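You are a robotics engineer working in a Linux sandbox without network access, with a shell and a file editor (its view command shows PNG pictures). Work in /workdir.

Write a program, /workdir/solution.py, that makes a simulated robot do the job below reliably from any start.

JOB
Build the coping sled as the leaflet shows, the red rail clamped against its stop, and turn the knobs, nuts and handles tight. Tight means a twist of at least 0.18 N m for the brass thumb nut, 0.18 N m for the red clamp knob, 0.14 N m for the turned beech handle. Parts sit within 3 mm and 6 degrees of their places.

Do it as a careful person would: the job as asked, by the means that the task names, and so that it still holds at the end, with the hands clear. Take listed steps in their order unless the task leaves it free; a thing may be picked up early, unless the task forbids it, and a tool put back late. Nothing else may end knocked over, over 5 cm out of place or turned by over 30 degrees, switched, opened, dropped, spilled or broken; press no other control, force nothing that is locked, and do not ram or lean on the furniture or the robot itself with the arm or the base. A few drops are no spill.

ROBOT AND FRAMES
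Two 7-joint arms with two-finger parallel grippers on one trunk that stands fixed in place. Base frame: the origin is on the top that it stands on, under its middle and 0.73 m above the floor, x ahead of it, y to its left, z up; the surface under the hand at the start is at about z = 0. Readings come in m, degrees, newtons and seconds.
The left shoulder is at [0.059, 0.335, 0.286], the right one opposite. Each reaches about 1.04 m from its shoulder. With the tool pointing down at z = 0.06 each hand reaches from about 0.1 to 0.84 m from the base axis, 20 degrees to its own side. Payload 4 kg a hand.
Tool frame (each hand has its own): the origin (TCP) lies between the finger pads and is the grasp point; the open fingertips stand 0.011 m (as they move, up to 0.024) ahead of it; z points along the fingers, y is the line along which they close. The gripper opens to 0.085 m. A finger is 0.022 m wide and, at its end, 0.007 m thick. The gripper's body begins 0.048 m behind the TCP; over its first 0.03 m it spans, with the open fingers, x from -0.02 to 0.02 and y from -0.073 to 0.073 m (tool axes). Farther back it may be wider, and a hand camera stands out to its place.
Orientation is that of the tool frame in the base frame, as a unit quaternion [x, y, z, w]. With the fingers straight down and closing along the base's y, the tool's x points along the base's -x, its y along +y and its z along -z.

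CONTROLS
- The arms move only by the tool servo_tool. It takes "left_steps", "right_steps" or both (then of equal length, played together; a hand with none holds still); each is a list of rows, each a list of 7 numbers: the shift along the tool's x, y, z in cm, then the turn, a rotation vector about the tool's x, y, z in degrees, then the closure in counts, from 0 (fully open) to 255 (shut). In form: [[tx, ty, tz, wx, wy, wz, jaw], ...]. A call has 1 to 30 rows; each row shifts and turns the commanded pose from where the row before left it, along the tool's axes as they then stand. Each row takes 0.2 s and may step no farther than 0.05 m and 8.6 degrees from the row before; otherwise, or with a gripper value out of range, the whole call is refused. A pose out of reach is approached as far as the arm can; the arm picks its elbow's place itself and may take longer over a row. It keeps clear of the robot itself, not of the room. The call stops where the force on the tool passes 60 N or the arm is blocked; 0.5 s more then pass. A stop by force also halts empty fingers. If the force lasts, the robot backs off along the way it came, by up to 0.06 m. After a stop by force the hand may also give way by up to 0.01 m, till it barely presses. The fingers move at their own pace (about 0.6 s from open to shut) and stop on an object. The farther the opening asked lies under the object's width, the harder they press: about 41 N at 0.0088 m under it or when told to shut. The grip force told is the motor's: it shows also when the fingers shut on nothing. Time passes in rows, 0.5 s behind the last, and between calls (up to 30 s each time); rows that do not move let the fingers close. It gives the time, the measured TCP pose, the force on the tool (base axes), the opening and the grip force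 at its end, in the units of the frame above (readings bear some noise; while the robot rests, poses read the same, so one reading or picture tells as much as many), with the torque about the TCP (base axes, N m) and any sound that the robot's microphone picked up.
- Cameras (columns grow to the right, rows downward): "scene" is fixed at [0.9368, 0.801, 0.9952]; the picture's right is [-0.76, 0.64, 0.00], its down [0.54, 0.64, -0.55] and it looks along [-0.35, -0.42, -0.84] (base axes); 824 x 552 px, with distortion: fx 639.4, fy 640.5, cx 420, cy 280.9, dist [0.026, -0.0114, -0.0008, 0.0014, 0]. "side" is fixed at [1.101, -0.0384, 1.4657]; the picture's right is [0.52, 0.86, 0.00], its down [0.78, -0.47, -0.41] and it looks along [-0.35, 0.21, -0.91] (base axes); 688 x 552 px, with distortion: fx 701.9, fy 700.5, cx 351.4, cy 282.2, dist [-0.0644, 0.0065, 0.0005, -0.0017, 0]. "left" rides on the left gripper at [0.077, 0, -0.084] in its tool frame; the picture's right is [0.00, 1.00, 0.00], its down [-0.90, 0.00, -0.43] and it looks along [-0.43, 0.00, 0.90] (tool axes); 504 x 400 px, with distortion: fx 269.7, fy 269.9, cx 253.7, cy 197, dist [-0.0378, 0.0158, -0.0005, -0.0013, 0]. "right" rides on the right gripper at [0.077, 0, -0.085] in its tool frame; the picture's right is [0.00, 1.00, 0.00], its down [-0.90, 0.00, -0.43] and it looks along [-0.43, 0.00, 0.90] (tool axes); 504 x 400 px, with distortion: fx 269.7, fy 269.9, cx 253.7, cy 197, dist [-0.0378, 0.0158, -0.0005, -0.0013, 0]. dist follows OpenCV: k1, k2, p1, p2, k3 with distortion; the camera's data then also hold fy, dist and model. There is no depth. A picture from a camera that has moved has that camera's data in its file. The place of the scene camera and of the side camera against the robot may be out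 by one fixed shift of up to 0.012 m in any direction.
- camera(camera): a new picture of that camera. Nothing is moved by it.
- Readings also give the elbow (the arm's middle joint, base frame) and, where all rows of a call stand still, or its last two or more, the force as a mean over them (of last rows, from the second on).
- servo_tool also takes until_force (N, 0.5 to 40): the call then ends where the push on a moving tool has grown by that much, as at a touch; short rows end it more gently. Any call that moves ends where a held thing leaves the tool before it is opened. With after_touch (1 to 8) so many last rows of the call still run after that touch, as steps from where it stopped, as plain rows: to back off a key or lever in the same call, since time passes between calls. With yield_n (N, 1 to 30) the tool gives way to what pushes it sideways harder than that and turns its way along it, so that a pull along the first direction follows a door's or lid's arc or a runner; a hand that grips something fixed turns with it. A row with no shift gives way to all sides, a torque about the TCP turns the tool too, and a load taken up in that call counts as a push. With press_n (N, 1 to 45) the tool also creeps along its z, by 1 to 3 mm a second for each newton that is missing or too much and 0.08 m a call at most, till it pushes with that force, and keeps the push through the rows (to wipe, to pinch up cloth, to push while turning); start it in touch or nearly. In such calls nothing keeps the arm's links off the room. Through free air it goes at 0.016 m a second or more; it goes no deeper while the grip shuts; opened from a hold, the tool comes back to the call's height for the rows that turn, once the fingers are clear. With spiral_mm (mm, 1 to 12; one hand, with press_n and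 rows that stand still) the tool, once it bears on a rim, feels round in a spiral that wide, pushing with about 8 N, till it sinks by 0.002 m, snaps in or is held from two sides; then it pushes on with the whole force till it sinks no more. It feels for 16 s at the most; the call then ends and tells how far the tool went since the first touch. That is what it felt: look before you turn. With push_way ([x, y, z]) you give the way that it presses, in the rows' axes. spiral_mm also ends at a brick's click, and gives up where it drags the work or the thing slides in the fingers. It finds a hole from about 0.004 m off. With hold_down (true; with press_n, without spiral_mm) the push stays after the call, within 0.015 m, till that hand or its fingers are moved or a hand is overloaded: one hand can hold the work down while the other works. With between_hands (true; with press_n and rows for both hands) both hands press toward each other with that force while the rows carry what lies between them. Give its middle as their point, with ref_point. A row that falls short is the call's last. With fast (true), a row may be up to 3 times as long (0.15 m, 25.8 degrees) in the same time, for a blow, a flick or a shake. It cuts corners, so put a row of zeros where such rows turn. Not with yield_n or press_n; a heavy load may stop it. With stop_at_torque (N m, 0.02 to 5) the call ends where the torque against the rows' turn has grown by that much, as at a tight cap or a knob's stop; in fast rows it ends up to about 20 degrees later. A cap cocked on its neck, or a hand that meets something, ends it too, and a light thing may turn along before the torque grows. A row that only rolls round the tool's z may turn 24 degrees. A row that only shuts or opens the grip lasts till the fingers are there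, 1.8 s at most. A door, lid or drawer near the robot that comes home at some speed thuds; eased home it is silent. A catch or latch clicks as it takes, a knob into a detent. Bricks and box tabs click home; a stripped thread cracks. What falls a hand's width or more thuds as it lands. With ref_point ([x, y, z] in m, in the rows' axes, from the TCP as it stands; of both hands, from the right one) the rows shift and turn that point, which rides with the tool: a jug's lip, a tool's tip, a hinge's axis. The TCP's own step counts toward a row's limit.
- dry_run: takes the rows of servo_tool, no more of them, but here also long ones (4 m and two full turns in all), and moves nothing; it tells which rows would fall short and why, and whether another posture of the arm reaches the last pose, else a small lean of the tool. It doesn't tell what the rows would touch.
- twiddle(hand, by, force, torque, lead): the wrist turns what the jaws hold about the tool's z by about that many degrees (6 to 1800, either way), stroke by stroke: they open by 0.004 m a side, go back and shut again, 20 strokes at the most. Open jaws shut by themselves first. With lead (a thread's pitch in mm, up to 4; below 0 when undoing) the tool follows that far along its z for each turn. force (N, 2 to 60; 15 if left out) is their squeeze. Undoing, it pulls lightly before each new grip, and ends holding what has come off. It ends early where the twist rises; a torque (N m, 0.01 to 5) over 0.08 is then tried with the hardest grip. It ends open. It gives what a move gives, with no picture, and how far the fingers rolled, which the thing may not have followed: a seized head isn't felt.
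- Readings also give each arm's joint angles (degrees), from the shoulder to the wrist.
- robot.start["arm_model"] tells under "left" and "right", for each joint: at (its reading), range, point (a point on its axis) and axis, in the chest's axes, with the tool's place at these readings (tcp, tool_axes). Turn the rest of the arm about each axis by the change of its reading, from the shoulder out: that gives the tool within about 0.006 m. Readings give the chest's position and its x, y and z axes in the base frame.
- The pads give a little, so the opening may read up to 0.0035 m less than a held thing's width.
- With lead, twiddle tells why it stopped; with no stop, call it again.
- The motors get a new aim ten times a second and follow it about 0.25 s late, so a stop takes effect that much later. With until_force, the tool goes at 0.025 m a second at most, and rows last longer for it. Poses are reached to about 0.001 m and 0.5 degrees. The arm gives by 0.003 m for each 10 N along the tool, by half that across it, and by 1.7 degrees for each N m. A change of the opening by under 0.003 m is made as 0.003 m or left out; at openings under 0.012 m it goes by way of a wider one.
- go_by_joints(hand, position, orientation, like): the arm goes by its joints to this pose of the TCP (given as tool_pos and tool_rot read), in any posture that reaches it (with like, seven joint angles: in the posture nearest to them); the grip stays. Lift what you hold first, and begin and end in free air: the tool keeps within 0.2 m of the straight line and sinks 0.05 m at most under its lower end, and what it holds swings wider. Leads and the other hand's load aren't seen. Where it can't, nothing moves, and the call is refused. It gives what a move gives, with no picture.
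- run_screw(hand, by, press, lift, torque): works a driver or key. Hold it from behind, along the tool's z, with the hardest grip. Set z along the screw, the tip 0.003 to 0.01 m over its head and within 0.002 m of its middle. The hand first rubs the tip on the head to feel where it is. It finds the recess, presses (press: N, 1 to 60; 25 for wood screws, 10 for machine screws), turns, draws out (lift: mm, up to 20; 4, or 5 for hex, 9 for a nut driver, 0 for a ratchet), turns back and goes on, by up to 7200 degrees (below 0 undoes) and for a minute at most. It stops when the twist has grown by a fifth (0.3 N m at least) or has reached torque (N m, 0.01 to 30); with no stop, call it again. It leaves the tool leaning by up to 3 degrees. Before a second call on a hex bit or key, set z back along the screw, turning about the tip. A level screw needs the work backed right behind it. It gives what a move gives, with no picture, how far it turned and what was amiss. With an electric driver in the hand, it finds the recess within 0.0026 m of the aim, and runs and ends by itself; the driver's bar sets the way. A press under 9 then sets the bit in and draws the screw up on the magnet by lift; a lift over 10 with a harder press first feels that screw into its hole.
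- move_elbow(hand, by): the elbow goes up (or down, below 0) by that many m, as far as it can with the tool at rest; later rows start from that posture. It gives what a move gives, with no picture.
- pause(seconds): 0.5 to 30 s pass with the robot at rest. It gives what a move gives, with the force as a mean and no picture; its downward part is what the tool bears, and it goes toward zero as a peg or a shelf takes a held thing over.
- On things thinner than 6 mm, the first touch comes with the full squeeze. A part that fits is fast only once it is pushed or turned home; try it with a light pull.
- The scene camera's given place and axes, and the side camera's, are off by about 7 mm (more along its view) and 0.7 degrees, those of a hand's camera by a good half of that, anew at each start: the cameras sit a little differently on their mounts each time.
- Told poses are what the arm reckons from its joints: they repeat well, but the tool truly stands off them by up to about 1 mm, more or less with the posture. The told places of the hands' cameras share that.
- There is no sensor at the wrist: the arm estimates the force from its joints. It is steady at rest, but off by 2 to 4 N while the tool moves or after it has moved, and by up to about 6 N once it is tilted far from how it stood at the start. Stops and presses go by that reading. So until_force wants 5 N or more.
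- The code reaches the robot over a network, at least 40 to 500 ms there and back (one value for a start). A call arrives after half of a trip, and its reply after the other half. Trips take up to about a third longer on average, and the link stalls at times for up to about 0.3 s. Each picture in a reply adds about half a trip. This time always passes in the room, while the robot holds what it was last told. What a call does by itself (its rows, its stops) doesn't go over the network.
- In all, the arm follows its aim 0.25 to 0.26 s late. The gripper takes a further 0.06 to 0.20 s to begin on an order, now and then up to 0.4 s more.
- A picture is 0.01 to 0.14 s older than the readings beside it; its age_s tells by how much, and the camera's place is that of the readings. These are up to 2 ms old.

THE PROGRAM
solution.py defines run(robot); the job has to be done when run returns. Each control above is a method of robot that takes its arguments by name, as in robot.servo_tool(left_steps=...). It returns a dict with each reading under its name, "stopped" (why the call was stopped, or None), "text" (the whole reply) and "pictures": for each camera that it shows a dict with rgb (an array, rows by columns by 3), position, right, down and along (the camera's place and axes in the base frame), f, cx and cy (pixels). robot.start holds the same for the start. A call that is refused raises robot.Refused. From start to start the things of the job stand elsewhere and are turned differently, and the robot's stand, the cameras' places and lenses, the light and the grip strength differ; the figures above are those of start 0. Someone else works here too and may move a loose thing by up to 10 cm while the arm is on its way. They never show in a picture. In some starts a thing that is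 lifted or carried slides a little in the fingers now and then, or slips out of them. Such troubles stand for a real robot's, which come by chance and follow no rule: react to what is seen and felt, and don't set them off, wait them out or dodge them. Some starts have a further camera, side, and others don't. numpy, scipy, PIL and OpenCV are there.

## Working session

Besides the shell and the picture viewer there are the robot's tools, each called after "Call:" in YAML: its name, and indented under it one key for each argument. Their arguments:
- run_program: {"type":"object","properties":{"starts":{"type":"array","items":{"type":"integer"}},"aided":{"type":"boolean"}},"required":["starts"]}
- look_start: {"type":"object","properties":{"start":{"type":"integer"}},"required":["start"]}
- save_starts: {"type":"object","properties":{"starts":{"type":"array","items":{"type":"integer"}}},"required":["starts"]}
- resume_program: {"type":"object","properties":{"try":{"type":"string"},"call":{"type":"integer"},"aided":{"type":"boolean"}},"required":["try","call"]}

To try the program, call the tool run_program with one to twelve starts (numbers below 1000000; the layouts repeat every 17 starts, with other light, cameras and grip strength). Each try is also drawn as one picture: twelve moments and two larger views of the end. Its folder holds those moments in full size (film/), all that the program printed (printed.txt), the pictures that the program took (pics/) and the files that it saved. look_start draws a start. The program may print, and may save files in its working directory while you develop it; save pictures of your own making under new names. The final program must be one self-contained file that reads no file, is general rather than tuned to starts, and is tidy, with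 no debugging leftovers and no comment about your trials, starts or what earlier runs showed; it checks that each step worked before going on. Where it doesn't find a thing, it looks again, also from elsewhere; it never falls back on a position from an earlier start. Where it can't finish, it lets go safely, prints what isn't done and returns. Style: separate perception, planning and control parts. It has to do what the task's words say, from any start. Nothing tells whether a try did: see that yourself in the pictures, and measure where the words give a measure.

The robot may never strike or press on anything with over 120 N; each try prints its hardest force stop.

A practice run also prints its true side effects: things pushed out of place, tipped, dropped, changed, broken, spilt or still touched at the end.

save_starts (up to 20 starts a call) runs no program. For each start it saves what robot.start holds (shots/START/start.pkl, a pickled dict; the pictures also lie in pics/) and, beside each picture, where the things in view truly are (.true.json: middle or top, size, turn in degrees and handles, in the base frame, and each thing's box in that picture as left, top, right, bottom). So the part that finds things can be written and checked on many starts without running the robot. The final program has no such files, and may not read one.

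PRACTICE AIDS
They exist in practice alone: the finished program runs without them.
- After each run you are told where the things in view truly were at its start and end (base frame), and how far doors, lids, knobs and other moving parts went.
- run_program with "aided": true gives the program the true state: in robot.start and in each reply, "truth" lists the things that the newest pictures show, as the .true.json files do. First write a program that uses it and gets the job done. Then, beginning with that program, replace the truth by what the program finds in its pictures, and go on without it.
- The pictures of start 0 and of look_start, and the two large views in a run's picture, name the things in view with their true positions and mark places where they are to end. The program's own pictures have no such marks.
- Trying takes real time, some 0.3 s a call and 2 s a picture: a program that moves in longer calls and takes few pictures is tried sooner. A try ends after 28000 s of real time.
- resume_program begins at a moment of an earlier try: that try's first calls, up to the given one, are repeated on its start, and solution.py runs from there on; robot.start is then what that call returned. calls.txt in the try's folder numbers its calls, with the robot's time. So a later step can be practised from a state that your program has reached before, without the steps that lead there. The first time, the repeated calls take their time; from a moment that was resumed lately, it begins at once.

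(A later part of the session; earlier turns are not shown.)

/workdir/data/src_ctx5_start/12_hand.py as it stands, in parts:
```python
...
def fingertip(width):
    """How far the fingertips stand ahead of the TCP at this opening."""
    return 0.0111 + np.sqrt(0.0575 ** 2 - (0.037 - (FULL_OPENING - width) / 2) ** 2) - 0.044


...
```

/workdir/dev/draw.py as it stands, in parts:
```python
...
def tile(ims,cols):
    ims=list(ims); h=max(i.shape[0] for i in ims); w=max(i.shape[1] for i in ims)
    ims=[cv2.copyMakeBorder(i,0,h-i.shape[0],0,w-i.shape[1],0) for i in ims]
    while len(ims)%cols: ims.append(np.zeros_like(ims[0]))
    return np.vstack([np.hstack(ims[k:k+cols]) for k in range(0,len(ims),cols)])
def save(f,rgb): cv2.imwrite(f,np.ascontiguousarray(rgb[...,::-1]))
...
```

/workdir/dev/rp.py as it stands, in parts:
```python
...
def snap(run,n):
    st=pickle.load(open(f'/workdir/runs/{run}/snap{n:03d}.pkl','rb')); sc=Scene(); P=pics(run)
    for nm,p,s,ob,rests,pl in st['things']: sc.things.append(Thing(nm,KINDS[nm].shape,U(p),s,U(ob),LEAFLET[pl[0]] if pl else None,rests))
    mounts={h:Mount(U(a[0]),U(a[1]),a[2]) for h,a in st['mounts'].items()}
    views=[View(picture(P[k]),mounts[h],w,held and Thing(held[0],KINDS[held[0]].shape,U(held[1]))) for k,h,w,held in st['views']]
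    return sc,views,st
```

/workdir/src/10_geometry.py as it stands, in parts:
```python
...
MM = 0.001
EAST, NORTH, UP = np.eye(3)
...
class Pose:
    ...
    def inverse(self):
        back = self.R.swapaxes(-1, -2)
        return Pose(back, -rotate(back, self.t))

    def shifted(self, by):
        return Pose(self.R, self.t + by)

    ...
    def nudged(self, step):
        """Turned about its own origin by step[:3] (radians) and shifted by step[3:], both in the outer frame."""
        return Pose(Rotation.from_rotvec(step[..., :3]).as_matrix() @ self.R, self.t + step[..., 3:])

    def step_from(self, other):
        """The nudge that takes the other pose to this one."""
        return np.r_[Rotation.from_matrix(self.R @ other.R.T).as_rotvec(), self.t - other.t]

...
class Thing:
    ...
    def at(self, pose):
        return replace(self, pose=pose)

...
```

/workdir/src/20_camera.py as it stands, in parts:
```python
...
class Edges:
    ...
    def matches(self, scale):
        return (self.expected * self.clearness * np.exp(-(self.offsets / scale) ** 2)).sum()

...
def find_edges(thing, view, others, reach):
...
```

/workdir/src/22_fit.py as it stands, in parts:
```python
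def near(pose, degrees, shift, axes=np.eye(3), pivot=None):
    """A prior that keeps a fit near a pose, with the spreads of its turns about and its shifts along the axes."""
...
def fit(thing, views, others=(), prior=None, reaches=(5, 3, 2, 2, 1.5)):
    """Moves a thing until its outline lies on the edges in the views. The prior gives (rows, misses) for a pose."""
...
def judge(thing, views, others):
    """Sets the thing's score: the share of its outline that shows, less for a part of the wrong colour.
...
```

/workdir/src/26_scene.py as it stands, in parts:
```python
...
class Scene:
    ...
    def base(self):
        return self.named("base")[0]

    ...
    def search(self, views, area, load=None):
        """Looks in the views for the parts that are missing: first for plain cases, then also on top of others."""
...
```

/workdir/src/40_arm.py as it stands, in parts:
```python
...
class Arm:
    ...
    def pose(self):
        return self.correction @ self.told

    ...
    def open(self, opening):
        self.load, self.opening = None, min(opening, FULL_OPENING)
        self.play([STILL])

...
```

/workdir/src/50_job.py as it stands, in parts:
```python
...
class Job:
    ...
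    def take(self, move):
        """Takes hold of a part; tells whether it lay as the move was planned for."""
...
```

View /workdir/dev/o.png

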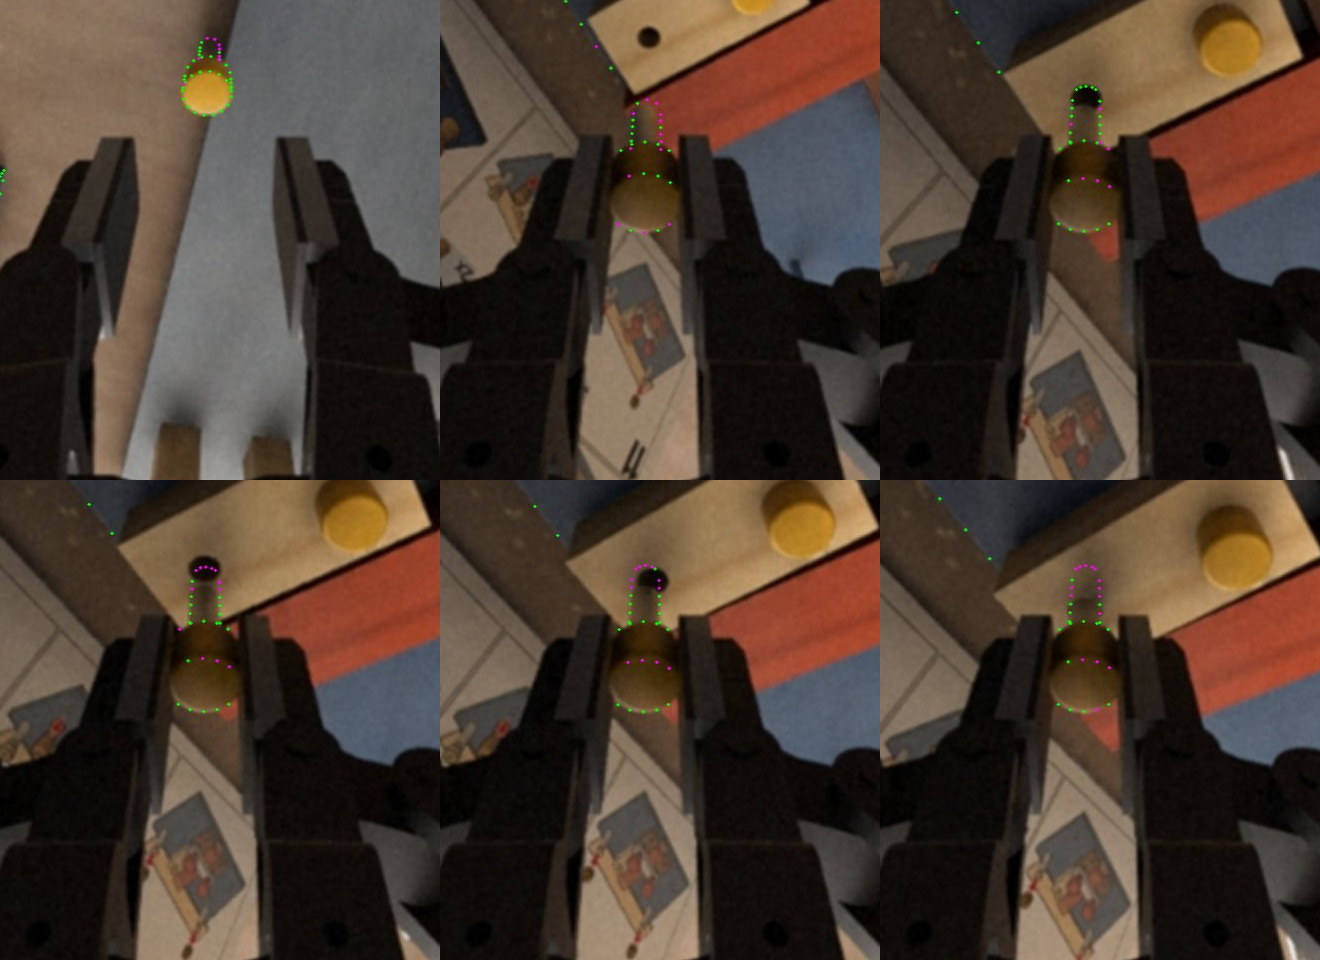

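```bash
cd /workdir; export OMP_NUM_THREADS=1 OPENBLAS_NUM_THREADS=1; python3 - <<'E'
import re,glob,numpy as np
for f in sorted(glob.glob('runs/01[3-7]*/log.txt')):
    name=None
    for l in open(f):
        m=re.search(r'move (\w+)',l)
        if m: name=m.group(1)
        m=re.search(r'(w\d+) base.*held ([\d.]+) \[([^\]]*)\] \[([^\]]*)\]',l)
        if m:
            s=np.array(m.group(3).split(),float); r=np.array(m.group(4).split(),float)
            if np.linalg.norm(s)>1.0 or np.linalg.norm(r)>3: print(f.split('/')[1],m.group(1),name,m.group(2),s,r)
E
cd dev; cat > p1.py <<'E'
from rp import *
ims=[]
for n in (22,23,24,25,26,29):
    sc,vs,st=snap('017_start8',n); v=vs[0]
    im=np.clip(v.smooth[175:265,225:280]*2.0,0,255).astype(np.uint8); ims.append(cv2.resize(im,None,fx=5,fy=5,interpolation=cv2.INTER_CUBIC))
save('o.png',tile(ims,6))
E
python3 p1.py
```

```text
013_start0 w042 collar 0.53 [-0.6 -0.  -1.7] [-0. -0. -0.]
013_start0 w071 visor 0.68 [ 0.1 -0.1 -1.8] [ 0.   0.2 -0.2]
013_start0 w085 nut 0.74 [-0.   0.  -1.2] [-0.  -1.2 -0. ]
013_start0 w097 handle 0.58 [ 0.8 -0.  -0.8] [-0.1  0.2 -0.5]
013_start2 w014 rail 0.78 [ 0.5  0.  -1.1] [0.  0.4 0.1]
013_start2 w090 nut 0.59 [-0.1 -0.  -2.9] [-0.  -0.8 -0. ]
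013_start3 w002 fence 0.70 [ 0.4 -0.   1.6] [-0.   0.7  0.2]
013_start3 w010 backer 0.79 [ 2.3 -0.   4.3] [ 0.1 -1.5  0.1]
013_start3 w014 rail 0.72 [ 0.3 -0.  -1.1] [-0.   0.3 -0.1]
013_start3 w022 peg 0.48 [-2.2 -0.   2. ] [-0.   1.3 -0. ]
013_start3 w052 knob 0.54 [ 0.4  0.1 -0.4] [0.  3.6 0.2]
013_start3 w053 knob 0.56 [ 0.1  0.  -0.5] [-0.   5.5  0.2]
013_start3 w054 knob 0.62 [ 0.5  0.  -0.3] [0.  5.  0.2]
013_start3 w055 knob 0.54 [ 0.5  0.  -0.4] [0.  5.6 0.1]
013_start3 w056 knob 0.57 [ 0.5 -0.1 -0.6] [ 0.   5.7 -0. ]
013_start3 w057 knob 0.59 [ 0.5 -0.  -0.5] [ 0.1  4.8 -0.1]
013_start3 w058 knob 0.65 [ 0.6 -0.  -0.6] [ 0.   4.5 -0. ]
013_start3 w059 knob 0.67 [-0.2 -0.  -0. ] [-0.   3.8  0.1]
013_start3 w060 knob 0.65 [ 0.2 -0.  -0.3] [-0.   3.5  0.1]
013_start3 w103 visor 0.27 [ 1.8 -0.1  2.8] [-0.   1.  -0.1]
013_start3 w155 nut 0.22 [-0.1  0.   2.7] [-0.   1.1  0. ]
013_start3 w173 handle 0.47 [ 1.1 -0.  -0.8] [ 0.  -0.6  0. ]
013_start3 w184 handle 0.62 [ 1.1  0.  -0.6] [-0.1  0.1 -0.5]
013_start4 w016 rail 0.21 [ 0.5 -0.2 -2.6] [-0.  -0.7  0.1]
013_start4 w059 knob 0.60 [ 0.5 -0.  -1.3] [ 0.   2.1 -0.1]
014_start0 w017 handle 0.57 [-3.  -0.   1.2] [-0.   2.5 -0. ]
016_start1 w006 fence 0.75 [ 0.3 -0.1 -1.4] [-0.   0.4 -0. ]
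016_start1 w022 peg 0.65 [-2.1 -0.1  1.7] [ 0.  -2.2 -0. ]
016_start3 w002 fence 0.72 [ 0.2 -0.1 -1.2] [0.  0.2 0.2]
016_start3 w014 rail 0.73 [ 0.4 -0.4 -1.4] [-0.   0.5 -0.4]
016_start3 w015 rail 0.76 [-0.3  0.2  1.9] [-0.  -2.4  0.2]
016_start3 w027 collar 0.51 [-0.4  0.  -1.5] [ 0.  -0.3  0. ]
016_start3 w031 collar 0.41 [-1.4  0.1 -2.3] [-0.  -1.7 -0.1]
016_start3 w086 visor 0.79 [ 2.6 -0.   3. ] [ 0.  -0.6  0.1]
016_start3 w109 visor 0.70 [2.2 0.  4.4] [-0.  -0.7  0.1]
016_start3 w161 visor 0.66 [ 0.1 -0.   2.9] [-0.  -0.   0.1]
016_start4 w022 peg 0.32 [ 0.2 -0.1  1.1] [ 0.  -0.2  0.1]
017_start5 w036 peg 0.54 [-1.   0.  -0.2] [ 0.  -2.2  0.1]
017_start6 w014 rail 0.73 [-0.3  0.3 -1.2] [-0.   0.3  0.3]
017_start6 w079 pillar 0.52 [-0.6 -0.1 -1. ] [0.  0.5 0.1]
017_start6 w110 visor 0.72 [-0.   0.  -1.1] [-0.  -0.1  0. ]
017_start6 w130 nut 0.69 [-0.2 -0.  -1. ] [ 0.  -0.8  0. ]
017_start7 w037 bar 0.65 [-0.2 -0.1 -1.5] [-0.   0.7  0.3]
017_start7 w041 knob 0.61 [-0.1 -0.  -0.5] [-0.   3.6  0.2]
017_start7 w100 handle 0.52 [ 2. -0. -1.] [-0.   1.5 -0.1]
017_start8 w006 fence 0.44 [-0.6  0.1 -1.8] [ 0.  -0.3  0.2]
017_start8 w023 peg 0.48 [ 2.  -0.2 -0.1] [ 0.1  7.1 -0. ]
017_start8 w102 handle 0.57 [ 1.2 -0.  -1.3] [-0.  -0.2 -0.1]
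017_start8 w109 handle 0.51 [ 0.6  0.  -1.6] [-0.  -0.2 -0. ]
```

View /workdir/dev/o.png

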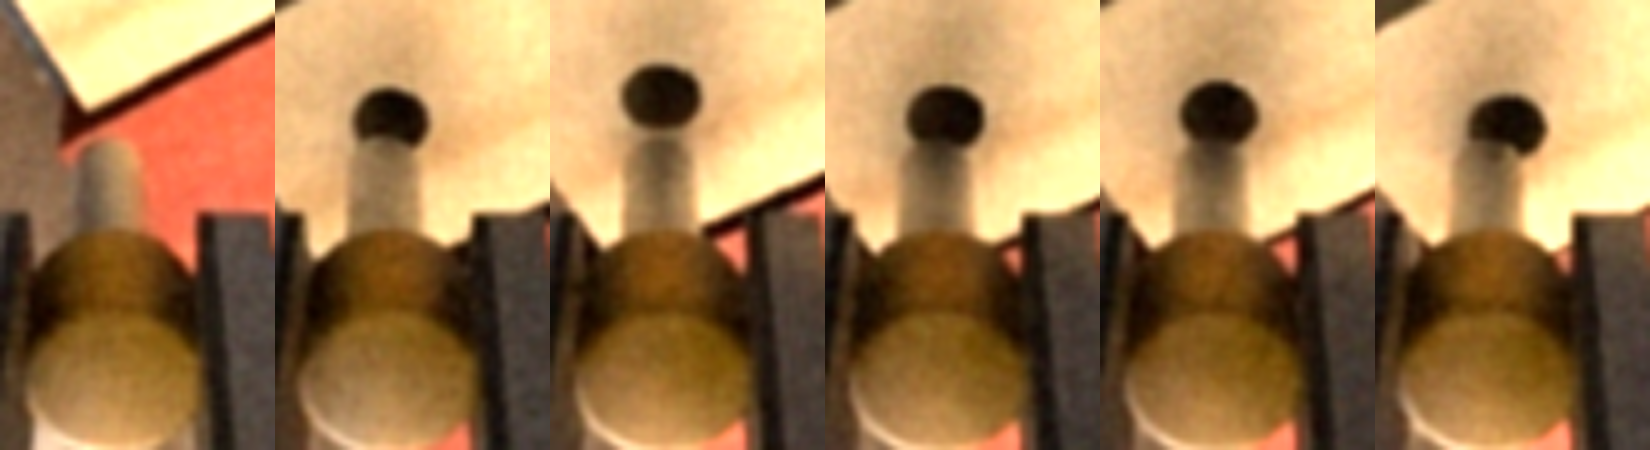

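```bash
cd /workdir; python3 - <<'E'
import re,glob,numpy as np,collections
left=collections.defaultdict(list); fin=collections.defaultdict(list); take=collections.defaultdict(list); held=collections.defaultdict(list)
for f in sorted(glob.glob('runs/01[6-7]*/log.txt')):
    prev=None;name=None
    for l in open(f):
        m=re.search(r'left (\w+) seen (\w+) ([\d.]+)',l)
        if m: left[m.group(1)].append(float(m.group(3)))
        m=re.search(r'final (\w+) kept.*seen \(np.float64\(([\d.]+)',l) or re.search(r'final (\w+) kept.*seen \(([\d.]+)',l)
        if m: fin[m.group(1)].append(float(m.group(2)))
        m=re.search(r'move (\w+)',l)
        if m: name=m.group(1); prev=1
        m=re.search(r'w\d+ base.*\| (\w+) ([\d.]+)',l)
        if m and prev and m.group(1)!='held': take[m.group(1)].append(float(m.group(2))); prev=0
        if m and m.group(1)=='held': held[name].append(float(m.group(2)))
for tag,d in (('take',take),('held',held),('left',left),('final',fin)):
    print(tag)
    for k,v in d.items(): print('  ',k,len(v),np.sort(v)[:6],'med',np.median(v))
E
cat src/20_camera.py
```

```text
take
   fence 16 [0.67 0.68 0.71 0.72 0.72 0.72] med 0.73
   backer 10 [0.8  0.81 0.82 0.82 0.82 0.84] med 0.83
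   rail 10 [0.74 0.76 0.76 0.79 0.8  0.8 ] med 0.8
   peg 19 [0.33 0.48 0.51 0.55 0.57 0.59] med 0.63
   collar 17 [0.5  0.59 0.6  0.61 0.63 0.64] med 0.66
   bar 9 [0.8  0.8  0.81 0.82 0.83 0.83] med 0.83
   knob 21 [0.56 0.58 0.59 0.61 0.62 0.63] med 0.67
   pillar 20 [0.32 0.35 0.35 0.37 0.39 0.39] med 0.59
   visor 41 [0.59 0.62 0.62 0.63 0.63 0.67] med 0.7
   washer 10 [0.71 0.72 0.72 0.72 0.72 0.73] med 0.725
   nut 33 [0.58 0.6  0.6  0.61 0.61 0.62] med 0.65
   handle 21 [0.13 0.22 0.28 0.3  0.49 0.53] med 0.58
held
   fence 32 [0.44 0.46 0.54 0.61 0.63 0.65] med 0.72
   backer 20 [0.4  0.56 0.58 0.65 0.65 0.65] med 0.68
   rail 16 [0.67 0.7  0.71 0.73 0.73 0.73] med 0.76
   peg 41 [0.23 0.23 0.24 0.29 0.31 0.32] med 0.42
   collar 32 [0.37 0.41 0.42 0.42 0.44 0.45] med 0.525
   bar 14 [0.62 0.62 0.65 0.66 0.67 0.67] med 0.6799999999999999
   knob 35 [0.5  0.5  0.51 0.51 0.52 0.53] med 0.57
   pillar 29 [0.34 0.34 0.38 0.38 0.39 0.41] med 0.46
   visor 110 [0.36 0.39 0.48 0.53 0.54 0.55] med 0.62
   washer 21 [0.23 0.24 0.25 0.26 0.27 0.27] med 0.4
   nut 57 [0.37 0.42 0.43 0.44 0.44 0.45] med 0.5
   handle 24 [0.44 0.45 0.5  0.51 0.52 0.55] med 0.6
left
   fence 16 [0.69 0.72 0.72 0.74 0.74 0.75] med 0.755
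   backer 10 [0.81 0.83 0.84 0.84 0.86 0.86] med 0.86
   rail 8 [0.78 0.81 0.82 0.83 0.84 0.84] med 0.835
   peg 16 [0.29 0.34 0.47 0.5  0.52 0.53] med 0.565
   collar 16 [0.41 0.48 0.49 0.49 0.5  0.51] med 0.53
   bar 7 [0.77 0.79 0.83 0.83 0.83 0.84] med 0.83
   knob 15 [0.29 0.56 0.57 0.58 0.58 0.59] med 0.61
   pillar 14 [0.52 0.54 0.54 0.58 0.61 0.61] med 0.635
   visor 5 [0.42 0.71 0.74 0.75 0.75] med 0.74
   washer 10 [0.47 0.56 0.64 0.64 0.65 0.65] med 0.65
   nut 27 [0.38 0.42 0.42 0.53 0.58 0.58] med 0.59
   handle 8 [0.57 0.57 0.58 0.6  0.6  0.6 ] med 0.6
final
   fence 14 [0.44 0.51 0.61 0.67 0.67 0.68] med 0.715
   peg 11 [0.39 0.59 0.6  0.61 0.61 0.65] med 0.65
   bar 5 [0.59 0.73 0.75 0.77 0.78] med 0.75
   knob 14 [0.18 0.69 0.7  0.7  0.7  0.7 ] med 0.71
   visor 5 [0.72 0.72 0.74 0.75 0.82] med 0.74
   nut 9 [0.7  0.7  0.71 0.72 0.73 0.73] med 0.73
   handle 8 [0.6  0.61 0.61 0.62 0.68 0.71] med 0.65
   backer 4 [0.7  0.75 0.84 0.87] med 0.7949999999999999
   rail 4 [0.53 0.56 0.67 0.74] med 0.615
   pillar 4 [0.26 0.59 0.68 0.7 ] med 0.635
   collar 2 [0.55 0.56] med 0.555


# ======================================================================================================================
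# Perception
# ======================================================================================================================

# Each colour as the middle and the spread of log(R/G), log(G/B) and log brightness, with the mats' grey as zero.
COLOURS = {
    "bench": ((0.20, 0.21, 0.0), (0.035, 0.03, 0.25)),
    "mat": ((0.0, 0.0, 0.0), (0.03, 0.025, 0.14)),
    "blue": ((-0.15, -0.17, 0.0), (0.06, 0.05, 0.4)),
    "paper": ((0.05, 0.13, 0.3), (0.035, 0.04, 0.35)),
    "amber": ((0.33, 0.54, 0.0), (0.04, 0.06, 0.3)),
    "orange": ((0.72, 0.38, -0.1), (0.1, 0.06, 0.4)),
    "walnut": ((0.38, 0.30, -0.25), (0.04, 0.04, 0.35)),
    "pine": ((0.13, 0.30, 0.45), (0.06, 0.06, 0.3)),
    "red": ((0.9, 0.1, -0.1), (0.22, 0.08, 0.4)),
    "beech": ((0.28, 0.40, 0.2), (0.05, 0.06, 0.3)),
    "brass": ((0.27, 0.95, -0.2), (0.09, 0.2, 0.6)),
    "yellow": ((0.22, 1.0, 0.3), (0.11, 0.35, 0.4)),
    "white": ((0.02, 0.05, 0.6), (0.04, 0.04, 0.17)),
    "black": ((0.06, 0.05, -0.8), (0.05, 0.05, 0.3)),
    "metal": ((0.04, 0.04, 0.3), (0.05, 0.05, 0.45)),
}
GROUND_COLOURS = ("bench", "mat", "blue")
EDGE_DIRECTIONS = 8


@dataclass
class Mount:
    """Where a hand's camera sits on its tool as told, what the pictures show that to be off by, and its colour cast."""
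    told: Pose
    error: Pose = Pose()
    cast: tuple = (0.0, 0.0)


def camera_pose(picture):
    left, _, right = np.linalg.svd(np.array([picture[key] for key in ("right", "down", "along")], float).T)
    return Pose(left @ right, picture["position"])


class View:
    """One picture of a hand's camera."""

    def __init__(self, picture, mount, width, held=None):
        self.smooth = cv2.GaussianBlur(np.asarray(picture["rgb"], np.float32), (0, 0), 0.6)
        self.size = self.smooth.shape[:2]
        self.focal = np.array([picture["f"], picture.get("fy", picture["f"])])
        self.middle = np.array([picture["cx"], picture["cy"]])
        self.distortion = np.array(picture.get("dist", np.zeros(5)), float)
        self.told, self.mount, self.width, self.held = camera_pose(picture), mount, width, held
        self.slack = Pose()  # how far the arm stood off its told pose for this picture
        self.colour_maps = {}

    @property
    def tool(self):
        return self.told @ self.slack @ self.mount.told.inverse()

    @property
    def fingers(self):
        return Thing("fingers", finger_shape(self.width), self.tool)

    @property
    def load(self):
        """The part in the hand, if there is one, in the base frame."""
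        return self.held and self.held.at(self.tool @ self.held.pose)

    @property
    def pose(self):
        return self.told @ self.slack @ self.mount.error

    def pixels(self, local):
        """Pixel positions of points given in the camera's frame."""
        depth = np.maximum(local[..., 2], 1e-3)
        x, y = (local[..., 0] / depth).clip(-2, 2), (local[..., 1] / depth).clip(-2, 2)
        k1, k2, p1, p2, k3 = self.distortion[:5]
        r2 = x * x + y * y
        gain = 1 + r2 * (k1 + r2 * (k2 + r2 * k3))
        bent = np.stack([x * gain + 2 * p1 * x * y + p2 * (r2 + 2 * x * x),
                         y * gain + 2 * p2 * x * y + p1 * (r2 + 2 * y * y)], -1)
        return bent * self.focal + self.middle

    def project(self, points):
        return self.pixels(self.pose.local(points))

    def inside(self, pixels, margin):
        return ((pixels >= margin) & (pixels <= np.array(self.size[::-1]) - 1 - margin)).all(-1)

    def sample(self, image, pixels):
        pixels = pixels.astype(np.float32)
        return cv2.remap(image, pixels[..., 0], pixels[..., 1], cv2.INTER_LINEAR, borderMode=cv2.BORDER_REPLICATE)

    def nearest_edges(self, pixels, normals, reach):
        """Along each normal: the offset (px) to the clearest edge nearby and how clear it is (0 to 1)."""
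        steps = np.arange(-reach - 1.0, reach + 1.1, 0.5)
        line = pixels[:, None] + steps[:, None] * normals[:, None]
        aside = normals[:, None, ::-1] * (1, -1)
        before, here, after = (self.sample(self.smooth, line + k * aside) for k in (-1, 0, 1))
        profile = (before + here + after) / 3
        slope = np.linalg.norm(profile[:, 2:] - profile[:, :-2], axis=-1)
        along = np.linalg.norm(after - before, axis=-1)[:, 2:-2] / 2
        peak, floor = slope[:, 1:-1], 4 + 0.04 * profile[:, 2:-2].mean(-1)
        clearness = peak ** 2 / (peak ** 2 + floor ** 2 + 2 * along ** 2)
        is_peak = (peak >= slope[:, :-2]) & (peak > slope[:, 2:])
        merit = is_peak * clearness * peak ** 0.3 * np.exp(-(steps[2:-2] / reach) ** 2)
        rows, best = np.arange(len(pixels)), merit.argmax(1)
        low, top, high = (slope[rows, best + k] for k in range(3))
        offset = steps[best + 2] + (0.25 * (low - high) / np.minimum(low - 2 * top + high, -1e-6)).clip(-0.5, 0.5)
        return offset, clearness[rows, best] * is_peak[rows, best]

    def cells(self, pixels):
        """Row and column of each pixel, and whether the picture shows the room there."""
        rows = (pixels[..., 1] + 0.5).clip(0, self.size[0] - 1).astype(np.int32)
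        columns = (pixels[..., 0] + 0.5).clip(0, self.size[1] - 1).astype(np.int32)
        return rows, columns, self.inside(pixels, 1) & ~self.blind[rows, columns]

    def silhouette(self, pose, solids, margin):
        """The pixels that solids at a pose cover."""
        mask = np.zeros(self.size, np.uint8)
        placed = self.pose.inverse() @ pose
        for solid in solids:
            points = placed(solid.corners)
            if solid.radius > 0.06 or points[:, 2].min() < 0.01:
                points = np.linspace(points[:, None], points[None], 16).reshape(-1, 3)
                points = points[(np.abs(points[:, :2]).max(1) < 1.9 * points[:, 2])]
            if len(points) > 2:
                cv2.fillConvexPoly(mask, cv2.convexHull(self.pixels(points).round().astype(np.int32)), 1)
        return cv2.dilate(mask, np.ones((2 * margin + 1,) * 2, np.uint8)) > 0

    def blind(self):
        """The pixels that the hand itself covers."""
        return self.silhouette(self.tool, self.fingers.shape.solids, 3)

    def tints(self):
        """Log(R/G), log(G/B) and the log brightness against the surroundings, at each pixel."""
        logs = np.log(self.smooth + 8)
        light = logs.mean(-1)
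        coarse = np.where(self.blind, np.median(light[~self.blind]), light)[::4, ::4]
        around = cv2.resize(cv2.medianBlur((coarse * 45).astype(np.uint8), 25), self.size[::-1]) / np.float32(45)
        return np.dstack([logs[..., 0] - logs[..., 1], logs[..., 1] - logs[..., 2], light - around])

    def density(self, colour):
        middle, spread = np.float32(COLOURS[colour])
        miss = (((self.tints - middle - np.float32([*self.mount.cast, 0])) / spread) ** 2).sum(-1)
        return (1 + miss / 6) ** -4.5 / spread.prod()

    def ground_density(self):
        return 2 * sum(self.density(colour) for colour in GROUND_COLOURS) + 3

    def colour(self, name):
        """How sure it is (0 to 255) at each pixel that this colour and not the bare ground shows there."""
        if name not in self.colour_maps:
            density = self.density(name)
            share = 2 * density / self.ground_density if name in GROUND_COLOURS else \
                density / (density + self.ground_density)
            self.colour_maps[name] = (255 * share).astype(np.uint8)
        return self.colour_maps[name]

    def edge_distances(self):
        """For each of several directions: how far (in quarter pixels) each pixel lies from an edge that runs so."""
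        roots = cv2.GaussianBlur(np.sqrt(self.smooth + 4), (0, 0), 0.7)
        across, down = cv2.Sobel(roots, -1, 1, 0), cv2.Sobel(roots, -1, 0, 1)
        channel = (across ** 2 + down ** 2).argmax(-1)[..., None]
        across, down = (np.take_along_axis(slope, channel, -1)[..., 0] * 200 for slope in (across, down))
        low = max(2.2 * np.median(np.hypot(across, down)), 110)
        edges = cv2.Canny(across.astype(np.int16), down.astype(np.int16), low, 1.8 * low, L2gradient=True) > 0
        direction = (np.arctan2(down, across) / np.pi + 0.5) * EDGE_DIRECTIONS
        maps = []
        for k in range(EDGE_DIRECTIONS):
            alike = np.abs((direction - k + EDGE_DIRECTIONS / 2) % EDGE_DIRECTIONS - EDGE_DIRECTIONS / 2) < 0.95
            maps.append(cv2.distanceTransform((~(edges & alike)).astype(np.uint8), cv2.DIST_L2, 3))
        return (np.array(maps) * 4).clip(0, 255).astype(np.uint8)


@dataclass
class Edges:
    """The outline points of a thing that one view should show, and where it does show edges."""
    points: np.ndarray  # in the base frame
    gradients: np.ndarray  # pixels across the edge for each metre that a point moves
    offsets: np.ndarray  # pixels from the point to the edge that was seen
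    clearness: np.ndarray
    expected: np.ndarray
    index: np.ndarray

    def weights(self, scale):
        return self.expected * self.clearness / (1 + (self.offsets / scale) ** 2) ** 2

    def matches(self, scale):
        return (self.expected * self.clearness * np.exp(-(self.offsets / scale) ** 2)).sum()

    def rows(self, about):
        """How the offsets answer to a turn about a point and to a shift."""
        return np.hstack([np.cross(self.points - about, self.gradients), self.gradients])


def hidden(points, eye, things, shrink=0.0006):
    """Which points lie behind one of the things."""
    result = np.zeros(len(points), bool)
    if len(points):
        middle = points.mean(0)
        spread = np.linalg.norm(points - middle, axis=1).max()
        for thing in things:
            own_eye, own_middle = thing.pose.local(eye), thing.pose.local(middle)
            ray = own_eye - own_middle
            for solid in thing.shape.solids:
                nearest = own_middle + ray * min(max((solid.centre - own_middle) @ ray / (ray @ ray), 0), 1)
                if np.linalg.norm(solid.centre - nearest) < solid.radius + spread:
                    result |= solid.hides(thing.pose.local(points), own_eye, shrink)
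    return result


def in_the_way(thing, view, others):
    """What may hide a thing in a view: the other things and the part in the hand."""
    return [*others, view.load] if view.held and view.held.shape is not thing.shape else others


def find_edges(thing, view, others, reach):
    camera = view.pose
    points, tangents, expected = (a[0] for a in thing.shape.outline(thing.pose.local(camera.t)[None]))
    points, tangents = thing.pose(points), tangents @ thing.pose.R.T
    pixels = view.project(points)
    index = np.flatnonzero((expected > 0) & view.inside(pixels, 3))
    if thing.name != "fingers":
        index = index[view.cells(pixels[index])[2]]
    index = index[~hidden(points[index], camera.t, [thing])]
    index = index[~hidden(points[index], camera.t, in_the_way(thing, view, others), -0.0008)]
    points, tangents, pixels = points[index], tangents[index], pixels[index]
    if not len(index):
        return Edges(points, points, *np.zeros((3, 0)), index)
    jacobian = (view.project(points[:, None] + 1e-4 * np.eye(3)) - pixels[:, None]) / 1e-4
    normals = unit(np.einsum("nk,nkp->np", tangents, jacobian))[:, ::-1] * (1, -1)
    offsets, clearness = view.nearest_edges(pixels, normals, reach)
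    return Edges(points, np.einsum("nkp,np->nk", jacobian, normals), offsets, clearness, expected[index], index)
```

```bash
cd /workdir/dev; export OMP_NUM_THREADS=1 OPENBLAS_NUM_THREADS=1; cat > p2.py <<'E'
from rp import *
def cands(load,view,turnspread):
    tool, before = view.tool, load.at(view.tool @ load.pose)
    pads = tool(UP * (fingertip(view.width) - 0.007))
    firm = fit(before, [view], (), near(before.pose, (0.3, 2, 0.5), np.array([0.6, 0.3, 0.4]) * MM, tool.R, pads))
    c=[firm]
    for slid in (0, 0.003, 0.007):
        start = before.at(before.pose.shifted(-slid * UP))
        sliding = near(start.pose, (0.5, turnspread, 1), np.array([2, 0.4, 0]) * MM + 0.004 * np.abs(tool.R[2]), tool.R, pads)
        c.append(fit(start, [view], (), sliding, (8, 6, 4, 3, 2, 2, 1.5)))
    out=[]
    for t in c:
        judge(t,[view],()); e=find_edges(t,view,(),2); o=e.matches(1.15)/(e.expected.sum()+5)
        s=(tool.inverse()@t.pose).step_from(load.pose)
        out.append((t.score,o,s[3:]*1000,np.degrees(s[1])))
    return out
for run in ('017_start5','017_start6','017_start7','017_start8'):
    log=open(f'../runs/{run}/log.txt').read()
    for m in re.finditer(r'w(\d+) base.*held ([\d.]+) \[([^\]]*)\] \[([^\]]*)\]',log):
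        n=int(m.group(1))
        if n>135: continue
        sc,vs,st=snap(run,n); v=vs[0]; load=v.held
        d=np.r_[np.radians(np.array(m.group(4).split(),float)),np.array(m.group(3).split(),float)/1000]
        load=load.at(load.pose.nudged(-d)); v.held=load
        o=cands(load,v,6); b=max(o[1:],key=lambda x:x[1])
        if b[1]-o[0][1]>0.05 or max(x[0] for x in o[1:])-o[0][0]>0.06:
            print(run,n,load.name,f'firm {o[0][0]:.2f} {o[0][1]:.2f} | slid {b[0]:.2f} {b[1]:.2f} {b[2].round(1)} {b[3]:.1f}')
E
time python3 p2.py
```

```text
017_start5 36 peg firm 0.42 0.42 | slid 0.56 0.56 [-1.   0.  -0.2] -2.2
017_start6 14 rail firm 0.57 0.57 | slid 0.73 0.73 [-0.3  0.3 -1.2] 0.3
017_start6 33 collar firm 0.47 0.47 | slid 0.53 0.53 [-0.2  0.  -0.9] -0.1
017_start6 50 knob firm 0.54 0.54 | slid 0.60 0.60 [ 0.4 -0.  -1.4] -0.7
017_start6 60 knob firm 0.55 0.55 | slid 0.63 0.63 [ 0.5 -0.1 -1.6] -1.2
017_start6 79 pillar firm 0.35 0.35 | slid 0.52 0.52 [-0.6 -0.1 -1. ] 0.5
017_start6 110 visor firm 0.59 0.59 | slid 0.72 0.72 [-0.   0.  -1.1] -0.1
017_start6 130 nut firm 0.61 0.61 | slid 0.69 0.69 [-0.2 -0.  -1. ] -0.8
017_start7 6 fence firm 0.45 0.57 | slid 0.53 0.67 [-0.4 -0.2 -0.7] 0.1
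017_start7 10 backer firm 0.68 0.68 | slid 0.73 0.73 [ 0.8 -0.  -0.8] -0.3
017_start7 19 peg firm 0.37 0.49 | slid 0.44 0.60 [ 1.3 -0.2  0.3] 6.4
017_start7 37 bar firm 0.50 0.50 | slid 0.66 0.66 [-0.2 -0.1 -1.6] 0.8
017_start7 41 knob firm 0.48 0.48 | slid 0.61 0.61 [-0.1 -0.  -0.5] 3.6
017_start7 53 knob firm 0.53 0.53 | slid 0.60 0.60 [ 0.8 -0.2 -1.6] -1.0
017_start7 84 nut firm 0.66 0.66 | slid 0.73 0.73 [ 0.4 -0.  -0.7] -1.6
017_start7 93 handle firm 0.50 0.50 | slid 0.58 0.58 [ 0.5 -0.1 -0.9] 0.3
017_start7 100 handle firm 0.35 0.35 | slid 0.52 0.52 [ 2. -0. -1.] 1.5
017_start8 2 fence firm 0.71 0.71 | slid 0.77 0.77 [ 0.1  0.  -0.9] 0.3
017_start8 3 fence firm 0.67 0.67 | slid 0.73 0.73 [ 0.4 -0.1 -0.9] 0.6
017_start8 6 fence firm 0.33 0.52 | slid 0.44 0.74 [-0.6  0.1 -1.8] -0.3
017_start8 19 peg firm 0.48 0.48 | slid 0.55 0.55 [ 0.1 -0.1  2. ] 4.1
017_start8 22 peg firm 0.35 0.36 | slid 0.41 0.41 [ 0.6 -0.1 -0.2] 1.7
017_start8 23 peg firm 0.37 0.37 | slid 0.47 0.47 [ 2.  -0.2 -0.1] 7.0
017_start8 24 peg firm 0.37 0.37 | slid 0.44 0.45 [ 1.7 -0.1 -0.9] 5.9
017_start8 29 peg firm 0.42 0.42 | slid 0.48 0.48 [-0.7  0.  -0. ] -3.3
017_start8 30 peg firm 0.30 0.30 | slid 0.37 0.37 [-1.3  0.2  0.7] -3.6
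017_start8 48 collar firm 0.49 0.49 | slid 0.55 0.55 [-0.3 -0.  -0.7] -0.2
017_start8 60 knob firm 0.50 0.50 | slid 0.56 0.56 [ 1.1  0.  -1.3] 1.2
017_start8 62 knob firm 0.52 0.52 | slid 0.58 0.58 [ 0.7  0.  -1.1] 1.4
017_start8 85 nut firm 0.45 0.45 | slid 0.51 0.51 [ 0.6  0.  -1. ] -1.0
017_start8 92 nut firm 0.61 0.61 | slid 0.68 0.68 [ 0.2  0.  -1. ] -0.1
017_start8 102 handle firm 0.46 0.46 | slid 0.55 0.55 [ 1.1 -0.  -1.2] -0.2
017_start8 105 handle firm 0.55 0.55 | slid 0.62 0.62 [ 0.5  0.2 -1.2] -0.5
017_start8 109 handle firm 0.39 0.39 | slid 0.51 0.51 [ 0.6  0.  -1.6] -0.2
017_start8 112 handle firm 0.59 0.59 | slid 0.65 0.65 [ 1.1  0.1 -0.8] 0.1
real	0m11.746s
user	0m11.028s
sys	0m0.316s
```

```bash
cd /workdir; sed -n '/^class Thing/,$p' src/10_geometry.py; grep -n "^def \|^class \|    def " src/10_geometry.py | head -70; cat build.py
```

```text
class Thing:
    """A shape at a place in the room."""
    name: str
    shape: Shape
    pose: Pose
    score: float = 0.0  # how well it fitted the pictures
    on_base: Pose = None  # its pose in the frame of the sled's base, while it moves along with that
    place: "Place" = None  # once it is built in
    rests: int = 0  # how often it has been set down to be taken anew
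    exposed: float = 0.0  # how many points of its outline its score rests on

    def at(self, pose):
        return replace(self, pose=pose)

    @property
    def kind(self):
        return KINDS[self.name]

    def distance(self, points):
        return self.shape.distance(self.pose.local(points))

    @property
    def corners(self):
        return self.pose(self.shape.corners)


class Relief:
    """The height of the highest thing over each square millimetre of the bench."""
    CORNER, CELLS = np.array([0.1, -0.6]), np.array([750, 1500])

    def __init__(self, things, plates_only=False):
        self.plates_only = plates_only  # of each thing only its first solid
        self.maps = {0: np.zeros(self.CELLS, np.float32)}
        for thing in things:
            for solid in thing.shape.solids[:1 if plates_only else None]:
                self.paint(solid, thing.pose)

    def cells(self, points):
        return np.rint((points[..., :2] - self.CORNER) / MM).astype(np.int32).clip(0, self.CELLS - 1)

    def paint(self, solid, pose):
        cells = self.cells(pose(solid.corners))
        low, high = cells.min(0), cells.max(0) + 1
        xs, ys = (self.CORNER[k] + np.arange(low[k], high[k]) * MM for k in (0, 1))
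        top, bottom = np.full((len(xs), len(ys)), 1.0), np.full((len(xs), len(ys)), -1.0)
        for (a, b, c), offset in zip(solid.planes[:, :3] @ pose.R.T, solid.planes[:, 3]):
            level = (np.dot((a, b, c), pose.t) - offset - a * xs[:, None] - b * ys) / np.copysign(max(abs(c), 1e-6), c)
            if np.signbit(c):
                bottom = np.maximum(bottom, level)
            else:
                top = np.minimum(top, level)
        patch = self.maps[0][low[0]:high[0], low[1]:high[1]]
        patch[:] = np.where(top >= bottom, np.maximum(patch, top), patch)

    def height(self, points, margin=0):
        """The greatest height within so many millimetres of each point."""
        if margin not in self.maps:
            form = cv2.MORPH_ELLIPSE if margin < 10 else cv2.MORPH_RECT
            self.maps[margin] = cv2.dilate(self.maps[0], cv2.getStructuringElement(form, (2 * margin + 1,) * 2))
        cells = self.cells(points)
        return self.maps[margin][cells[..., 0], cells[..., 1]]

    def lift(self, points, margin, gap):
        """How far a set of points (the last axis but one) has to rise to keep the margin aside and the gap below."""
        return (self.height(points, margin) - points[..., 2]).max(-1) + gap

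    def ball_height(self, points, radius):
        """How high the middle of a ball of this radius (cm) rests at each point."""
        if ("ball", radius) not in self.maps:
            coarse = self.maps[0].reshape(self.CELLS[0] // 10, 10, -1, 10).max((1, 3))
            squared = radius ** 2 - (np.mgrid[-radius:radius + 1, -radius:radius + 1] ** 2).sum(0)
            self.maps["ball", radius] = ndimage.grey_dilation(coarse, footprint=squared >= 0,
                                                              structure=0.01 * np.sqrt(squared.clip(0)))
        cells = self.cells(points) // 10
        return self.maps["ball", radius][cells[..., 0], cells[..., 1]]
10:def unit(v):
15:def turn(axis, degrees):
20:def angle_between(a, b):
24:def swing(a, b):
32:def wrap(degrees):
36:def heading(v):
40:def signed_angle(a, b, axis):
44:def rotate(R, v):
48:class Pose:
51:    def __init__(self, R=np.eye(3), t=(0, 0, 0)):
54:    def __matmul__(self, other):
57:    def __getitem__(self, index):
60:    def __call__(self, points):
63:    def local(self, points):
66:    def inverse(self):
70:    def shifted(self, by):
73:    def turned(self, axis, degrees):
77:    def nudged(self, step):
81:    def step_from(self, other):
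86:    def axis(self):
90:    def tilt(self):
94:def stacked(poses):
100:def pointing_down(position, yaw):
105:class Solid:
108:    def __init__(self, corners):
115:    def distance(self, points):
119:    def surface(self, spacing):
132:    def hides(self, points, eye, shrink):
142:class Shape:
145:    def __init__(self, spacing=3.0, coloured=1):
152:    def add_creases(self, points, tangents, normals_a, normals_b, width_a, width_b, hole=0):
157:    def add_solid(self, corners):
161:    def add_block(self, xs, ys, zs):
164:    def box(self, size, at=(0, 0, 0), axes=np.eye(3)):
174:    def ring(self, radius):
179:    def lathe(self, profile, at=(0, 0), rims=(-1, 1)):
195:    def cylinder(self, radius, z0, z1, at=(0, 0), rims=(-1, 1)):
198:    def hole(self, radius, z, side, at=(0, 0)):
203:    def bore(self, radius, height, at=(0, 0)):
206:    def star(self, mean, ripple, z0, z1):
224:    def include(self, other, pose, every):
233:    def corners(self):
237:    def radius(self):
241:    def core(self):
249:    def skin(self):
253:    def distance(self, points):
256:    def sample(self, count, rng):
264:    def outline(self, eyes):
289:class Thing:
300:    def at(self, pose):
304:    def kind(self):
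307:    def distance(self, points):
311:    def corners(self):
315:class Relief:
319:    def __init__(self, things, plates_only=False):
326:    def cells(self, points):
329:    def paint(self, solid, pose):
343:    def height(self, points, margin=0):
351:    def lift(self, points, margin, gap):
355:    def ball_height(self, points, radius):
import glob,sys,re
dev=len(sys.argv)>1
s=''.join(open(f).read() for f in sorted(glob.glob('/workdir/src/*.py')))
if dev: s+='\n\n'+open('/workdir/dev/debug.py').read()
else:
    s=''.join(l for l in s.splitlines(True) if not l.rstrip().endswith('#DEBUG'))
    s=s.replace('\n          self.','\n        self.')
compile(s,'solution.py','exec')
open('/workdir/solution.py','w').write(s); print(len(s.splitlines()),'lines')
```

```bash
cd /workdir; grep -h "twists\|tight after" runs/017_start[578]/log.txt runs/016_start[14]/log.txt | cut -c1-150
```

```text
   twists [ 0.14  0.16  0.22  0.22  0.2   0.18  0.15  0.18  0.16  0.08  0.18 -0.02] idle 0.02 ev 0.63 [-0.8 -0.8  6.9]
   tight after 120 deg, above 6.7
   twists [ 0.05  0.02 -0.08  0.21  0.04 -0.05 -0.02 -0.01 -0.07] idle 0.14 ev -0.81 [-1.7  0.   8. ]
   twists [0.02 0.17 0.13 0.31 0.47 0.58] idle 0.17 ev 1.08 [-2.7 -0.3  7.2]
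   tight after 2002 deg, above 1.9
   twists [0.69] idle 0.16 ev 0.59 [-4.8 -2.   9.7]
   tight after 2198 deg, above 0.7
   twists [0.23 0.15 0.12 0.15 0.12 0.1  0.37 0.35 0.24 0.19 0.23 0.05] idle 0.09 ev 1.1 [-0.8 -1.3  0.2]
   tight after 2279 deg, above -5.3
   twists [ 0.24  0.08  0.13  0.31  0.34  0.03  0.17 -0.04  0.03  0.15  0.39  0.44] idle 0.09 ev 1.07 [ 0.9 -0.1  2.4]
   tight after 2182 deg, above -3.8
   twists [0.04 0.17 0.37 0.23 0.18 0.35 0.19 0.46 0.1  0.13 0.2  0.31] idle 0.09 ev 1.53 [-2.   0.4  2.8]
   tight after 1079 deg, above 4.3
   twists [0.14 0.15 0.26 0.04 0.36 0.32 0.15 0.33 0.25 0.39 0.45] idle 0.08 ev 1.74 [-0.9  0.   4.4]
   tight after 1080 deg, above 3.3
   twists [ 0.11  0.01 -0.03 -0.02 -0.07 -0.15] idle -0.07 ev -0.75 [-4.6  3.2  7.7]
   twists [0.58] idle -0.07 ev 0.48 [-4.   2.6  8. ]
   tight after 2190 deg, above 2.1
   twists [0.39 0.72] idle -0.08 ev 0.91 [-6.   0.6 12.3]
   tight after 2190 deg, above 0.9
   twists [0.09 0.17 0.22 0.11 0.25 0.16 0.21 0.09 0.05 0.44 0.28 0.23] idle -0.02 ev 1.1 [-0.7  1.6  4.4]
   tight after 2177 deg, above -3.1
   twists [0.23 0.3  0.2  0.1  0.08 0.15 0.29 0.43 0.09 0.11 0.09 0.04] idle 0.04 ev 0.91 [-3.1  2.8  1. ]
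   tight after 2284 deg, above -2.6
   twists [0.14 0.21 0.39 0.29 0.3  0.34 0.23 0.33] idle 0.03 ev 1.43 [-1.9  1.   7.3]
   tight after 1090 deg, above 4.7
   twists [0.13 0.25 0.18 0.2  0.12 0.08 0.16 0.16 0.33 0.38 0.37 0.1 ] idle 0.09 ev 1.26 [-2.5  2.   6.8]
   tight after 1080 deg, above 3.4
   twists [0.65] idle 0.08 [-3.2 -1.   7.9]
   tight after 2192 deg, above 0.7
   twists [0.26 0.24 0.33 0.4 ] idle 0.07 [-1.6 -1.1 10.3]
   tight after 2177 deg, above 0.9
   twists [0.23 0.1  0.11 0.19 0.15 0.07 0.18 0.33 0.29] idle 0.09 [ 1.  -0.6  3.4]
   tight after 2181 deg, above -3.9
   NOT TIGHT twists [0.11 0.03 0.13 0.09 0.28 0.3  0.14 0.24 0.2  0.07 0.03 0.03] idle 0.08 [-0.3  1.   0.7]
   twists [0.18 0.16 0.14 0.1  0.22 0.32 0.37] idle 0.06 [ 1.  -0.4  3. ]
   tight after 2251 deg, above -6.0
   twists [0.2  0.2  0.18 0.1  0.29 0.31 0.28] idle 0.09 [-1.6 -0.2  3.9]
   tight after 1154 deg, above 1.2
   twists [0.3  0.27 0.16 0.23 0.25] idle 0.07 [-2.1 -1.2  6.6]
   tight after 1102 deg, above 3.2
   twists [0.06 0.3  0.37 0.48] idle 0.13 [-1.1  1.5  7.9]
   tight after 2174 deg, above 2.1
   twists [0.44 0.34 0.28] idle 0.2 [-1.8 -0.7  8.9]
   tight after 2185 deg, above 1.1
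   twists [0.28 0.45 0.59] idle 0.13 [1.  1.5 6.6]
   tight after 2195 deg, above -0.8
   twists [0.06 0.06 0.14 0.22 0.27 0.31 0.39] idle 0.14 [0.  0.6 8.9]
   tight after 2151 deg, above -1.3
   twists [0.02 0.19 0.19 0.24 0.24 0.39 0.41] idle 0.11 [-1.8  1.1  7.1]
   tight after 1100 deg, above 6.2
   twists [0.24 0.52] idle 0.11 [-0.3 -3.2  7.1]
   tight after 1079 deg, above 7.1
```

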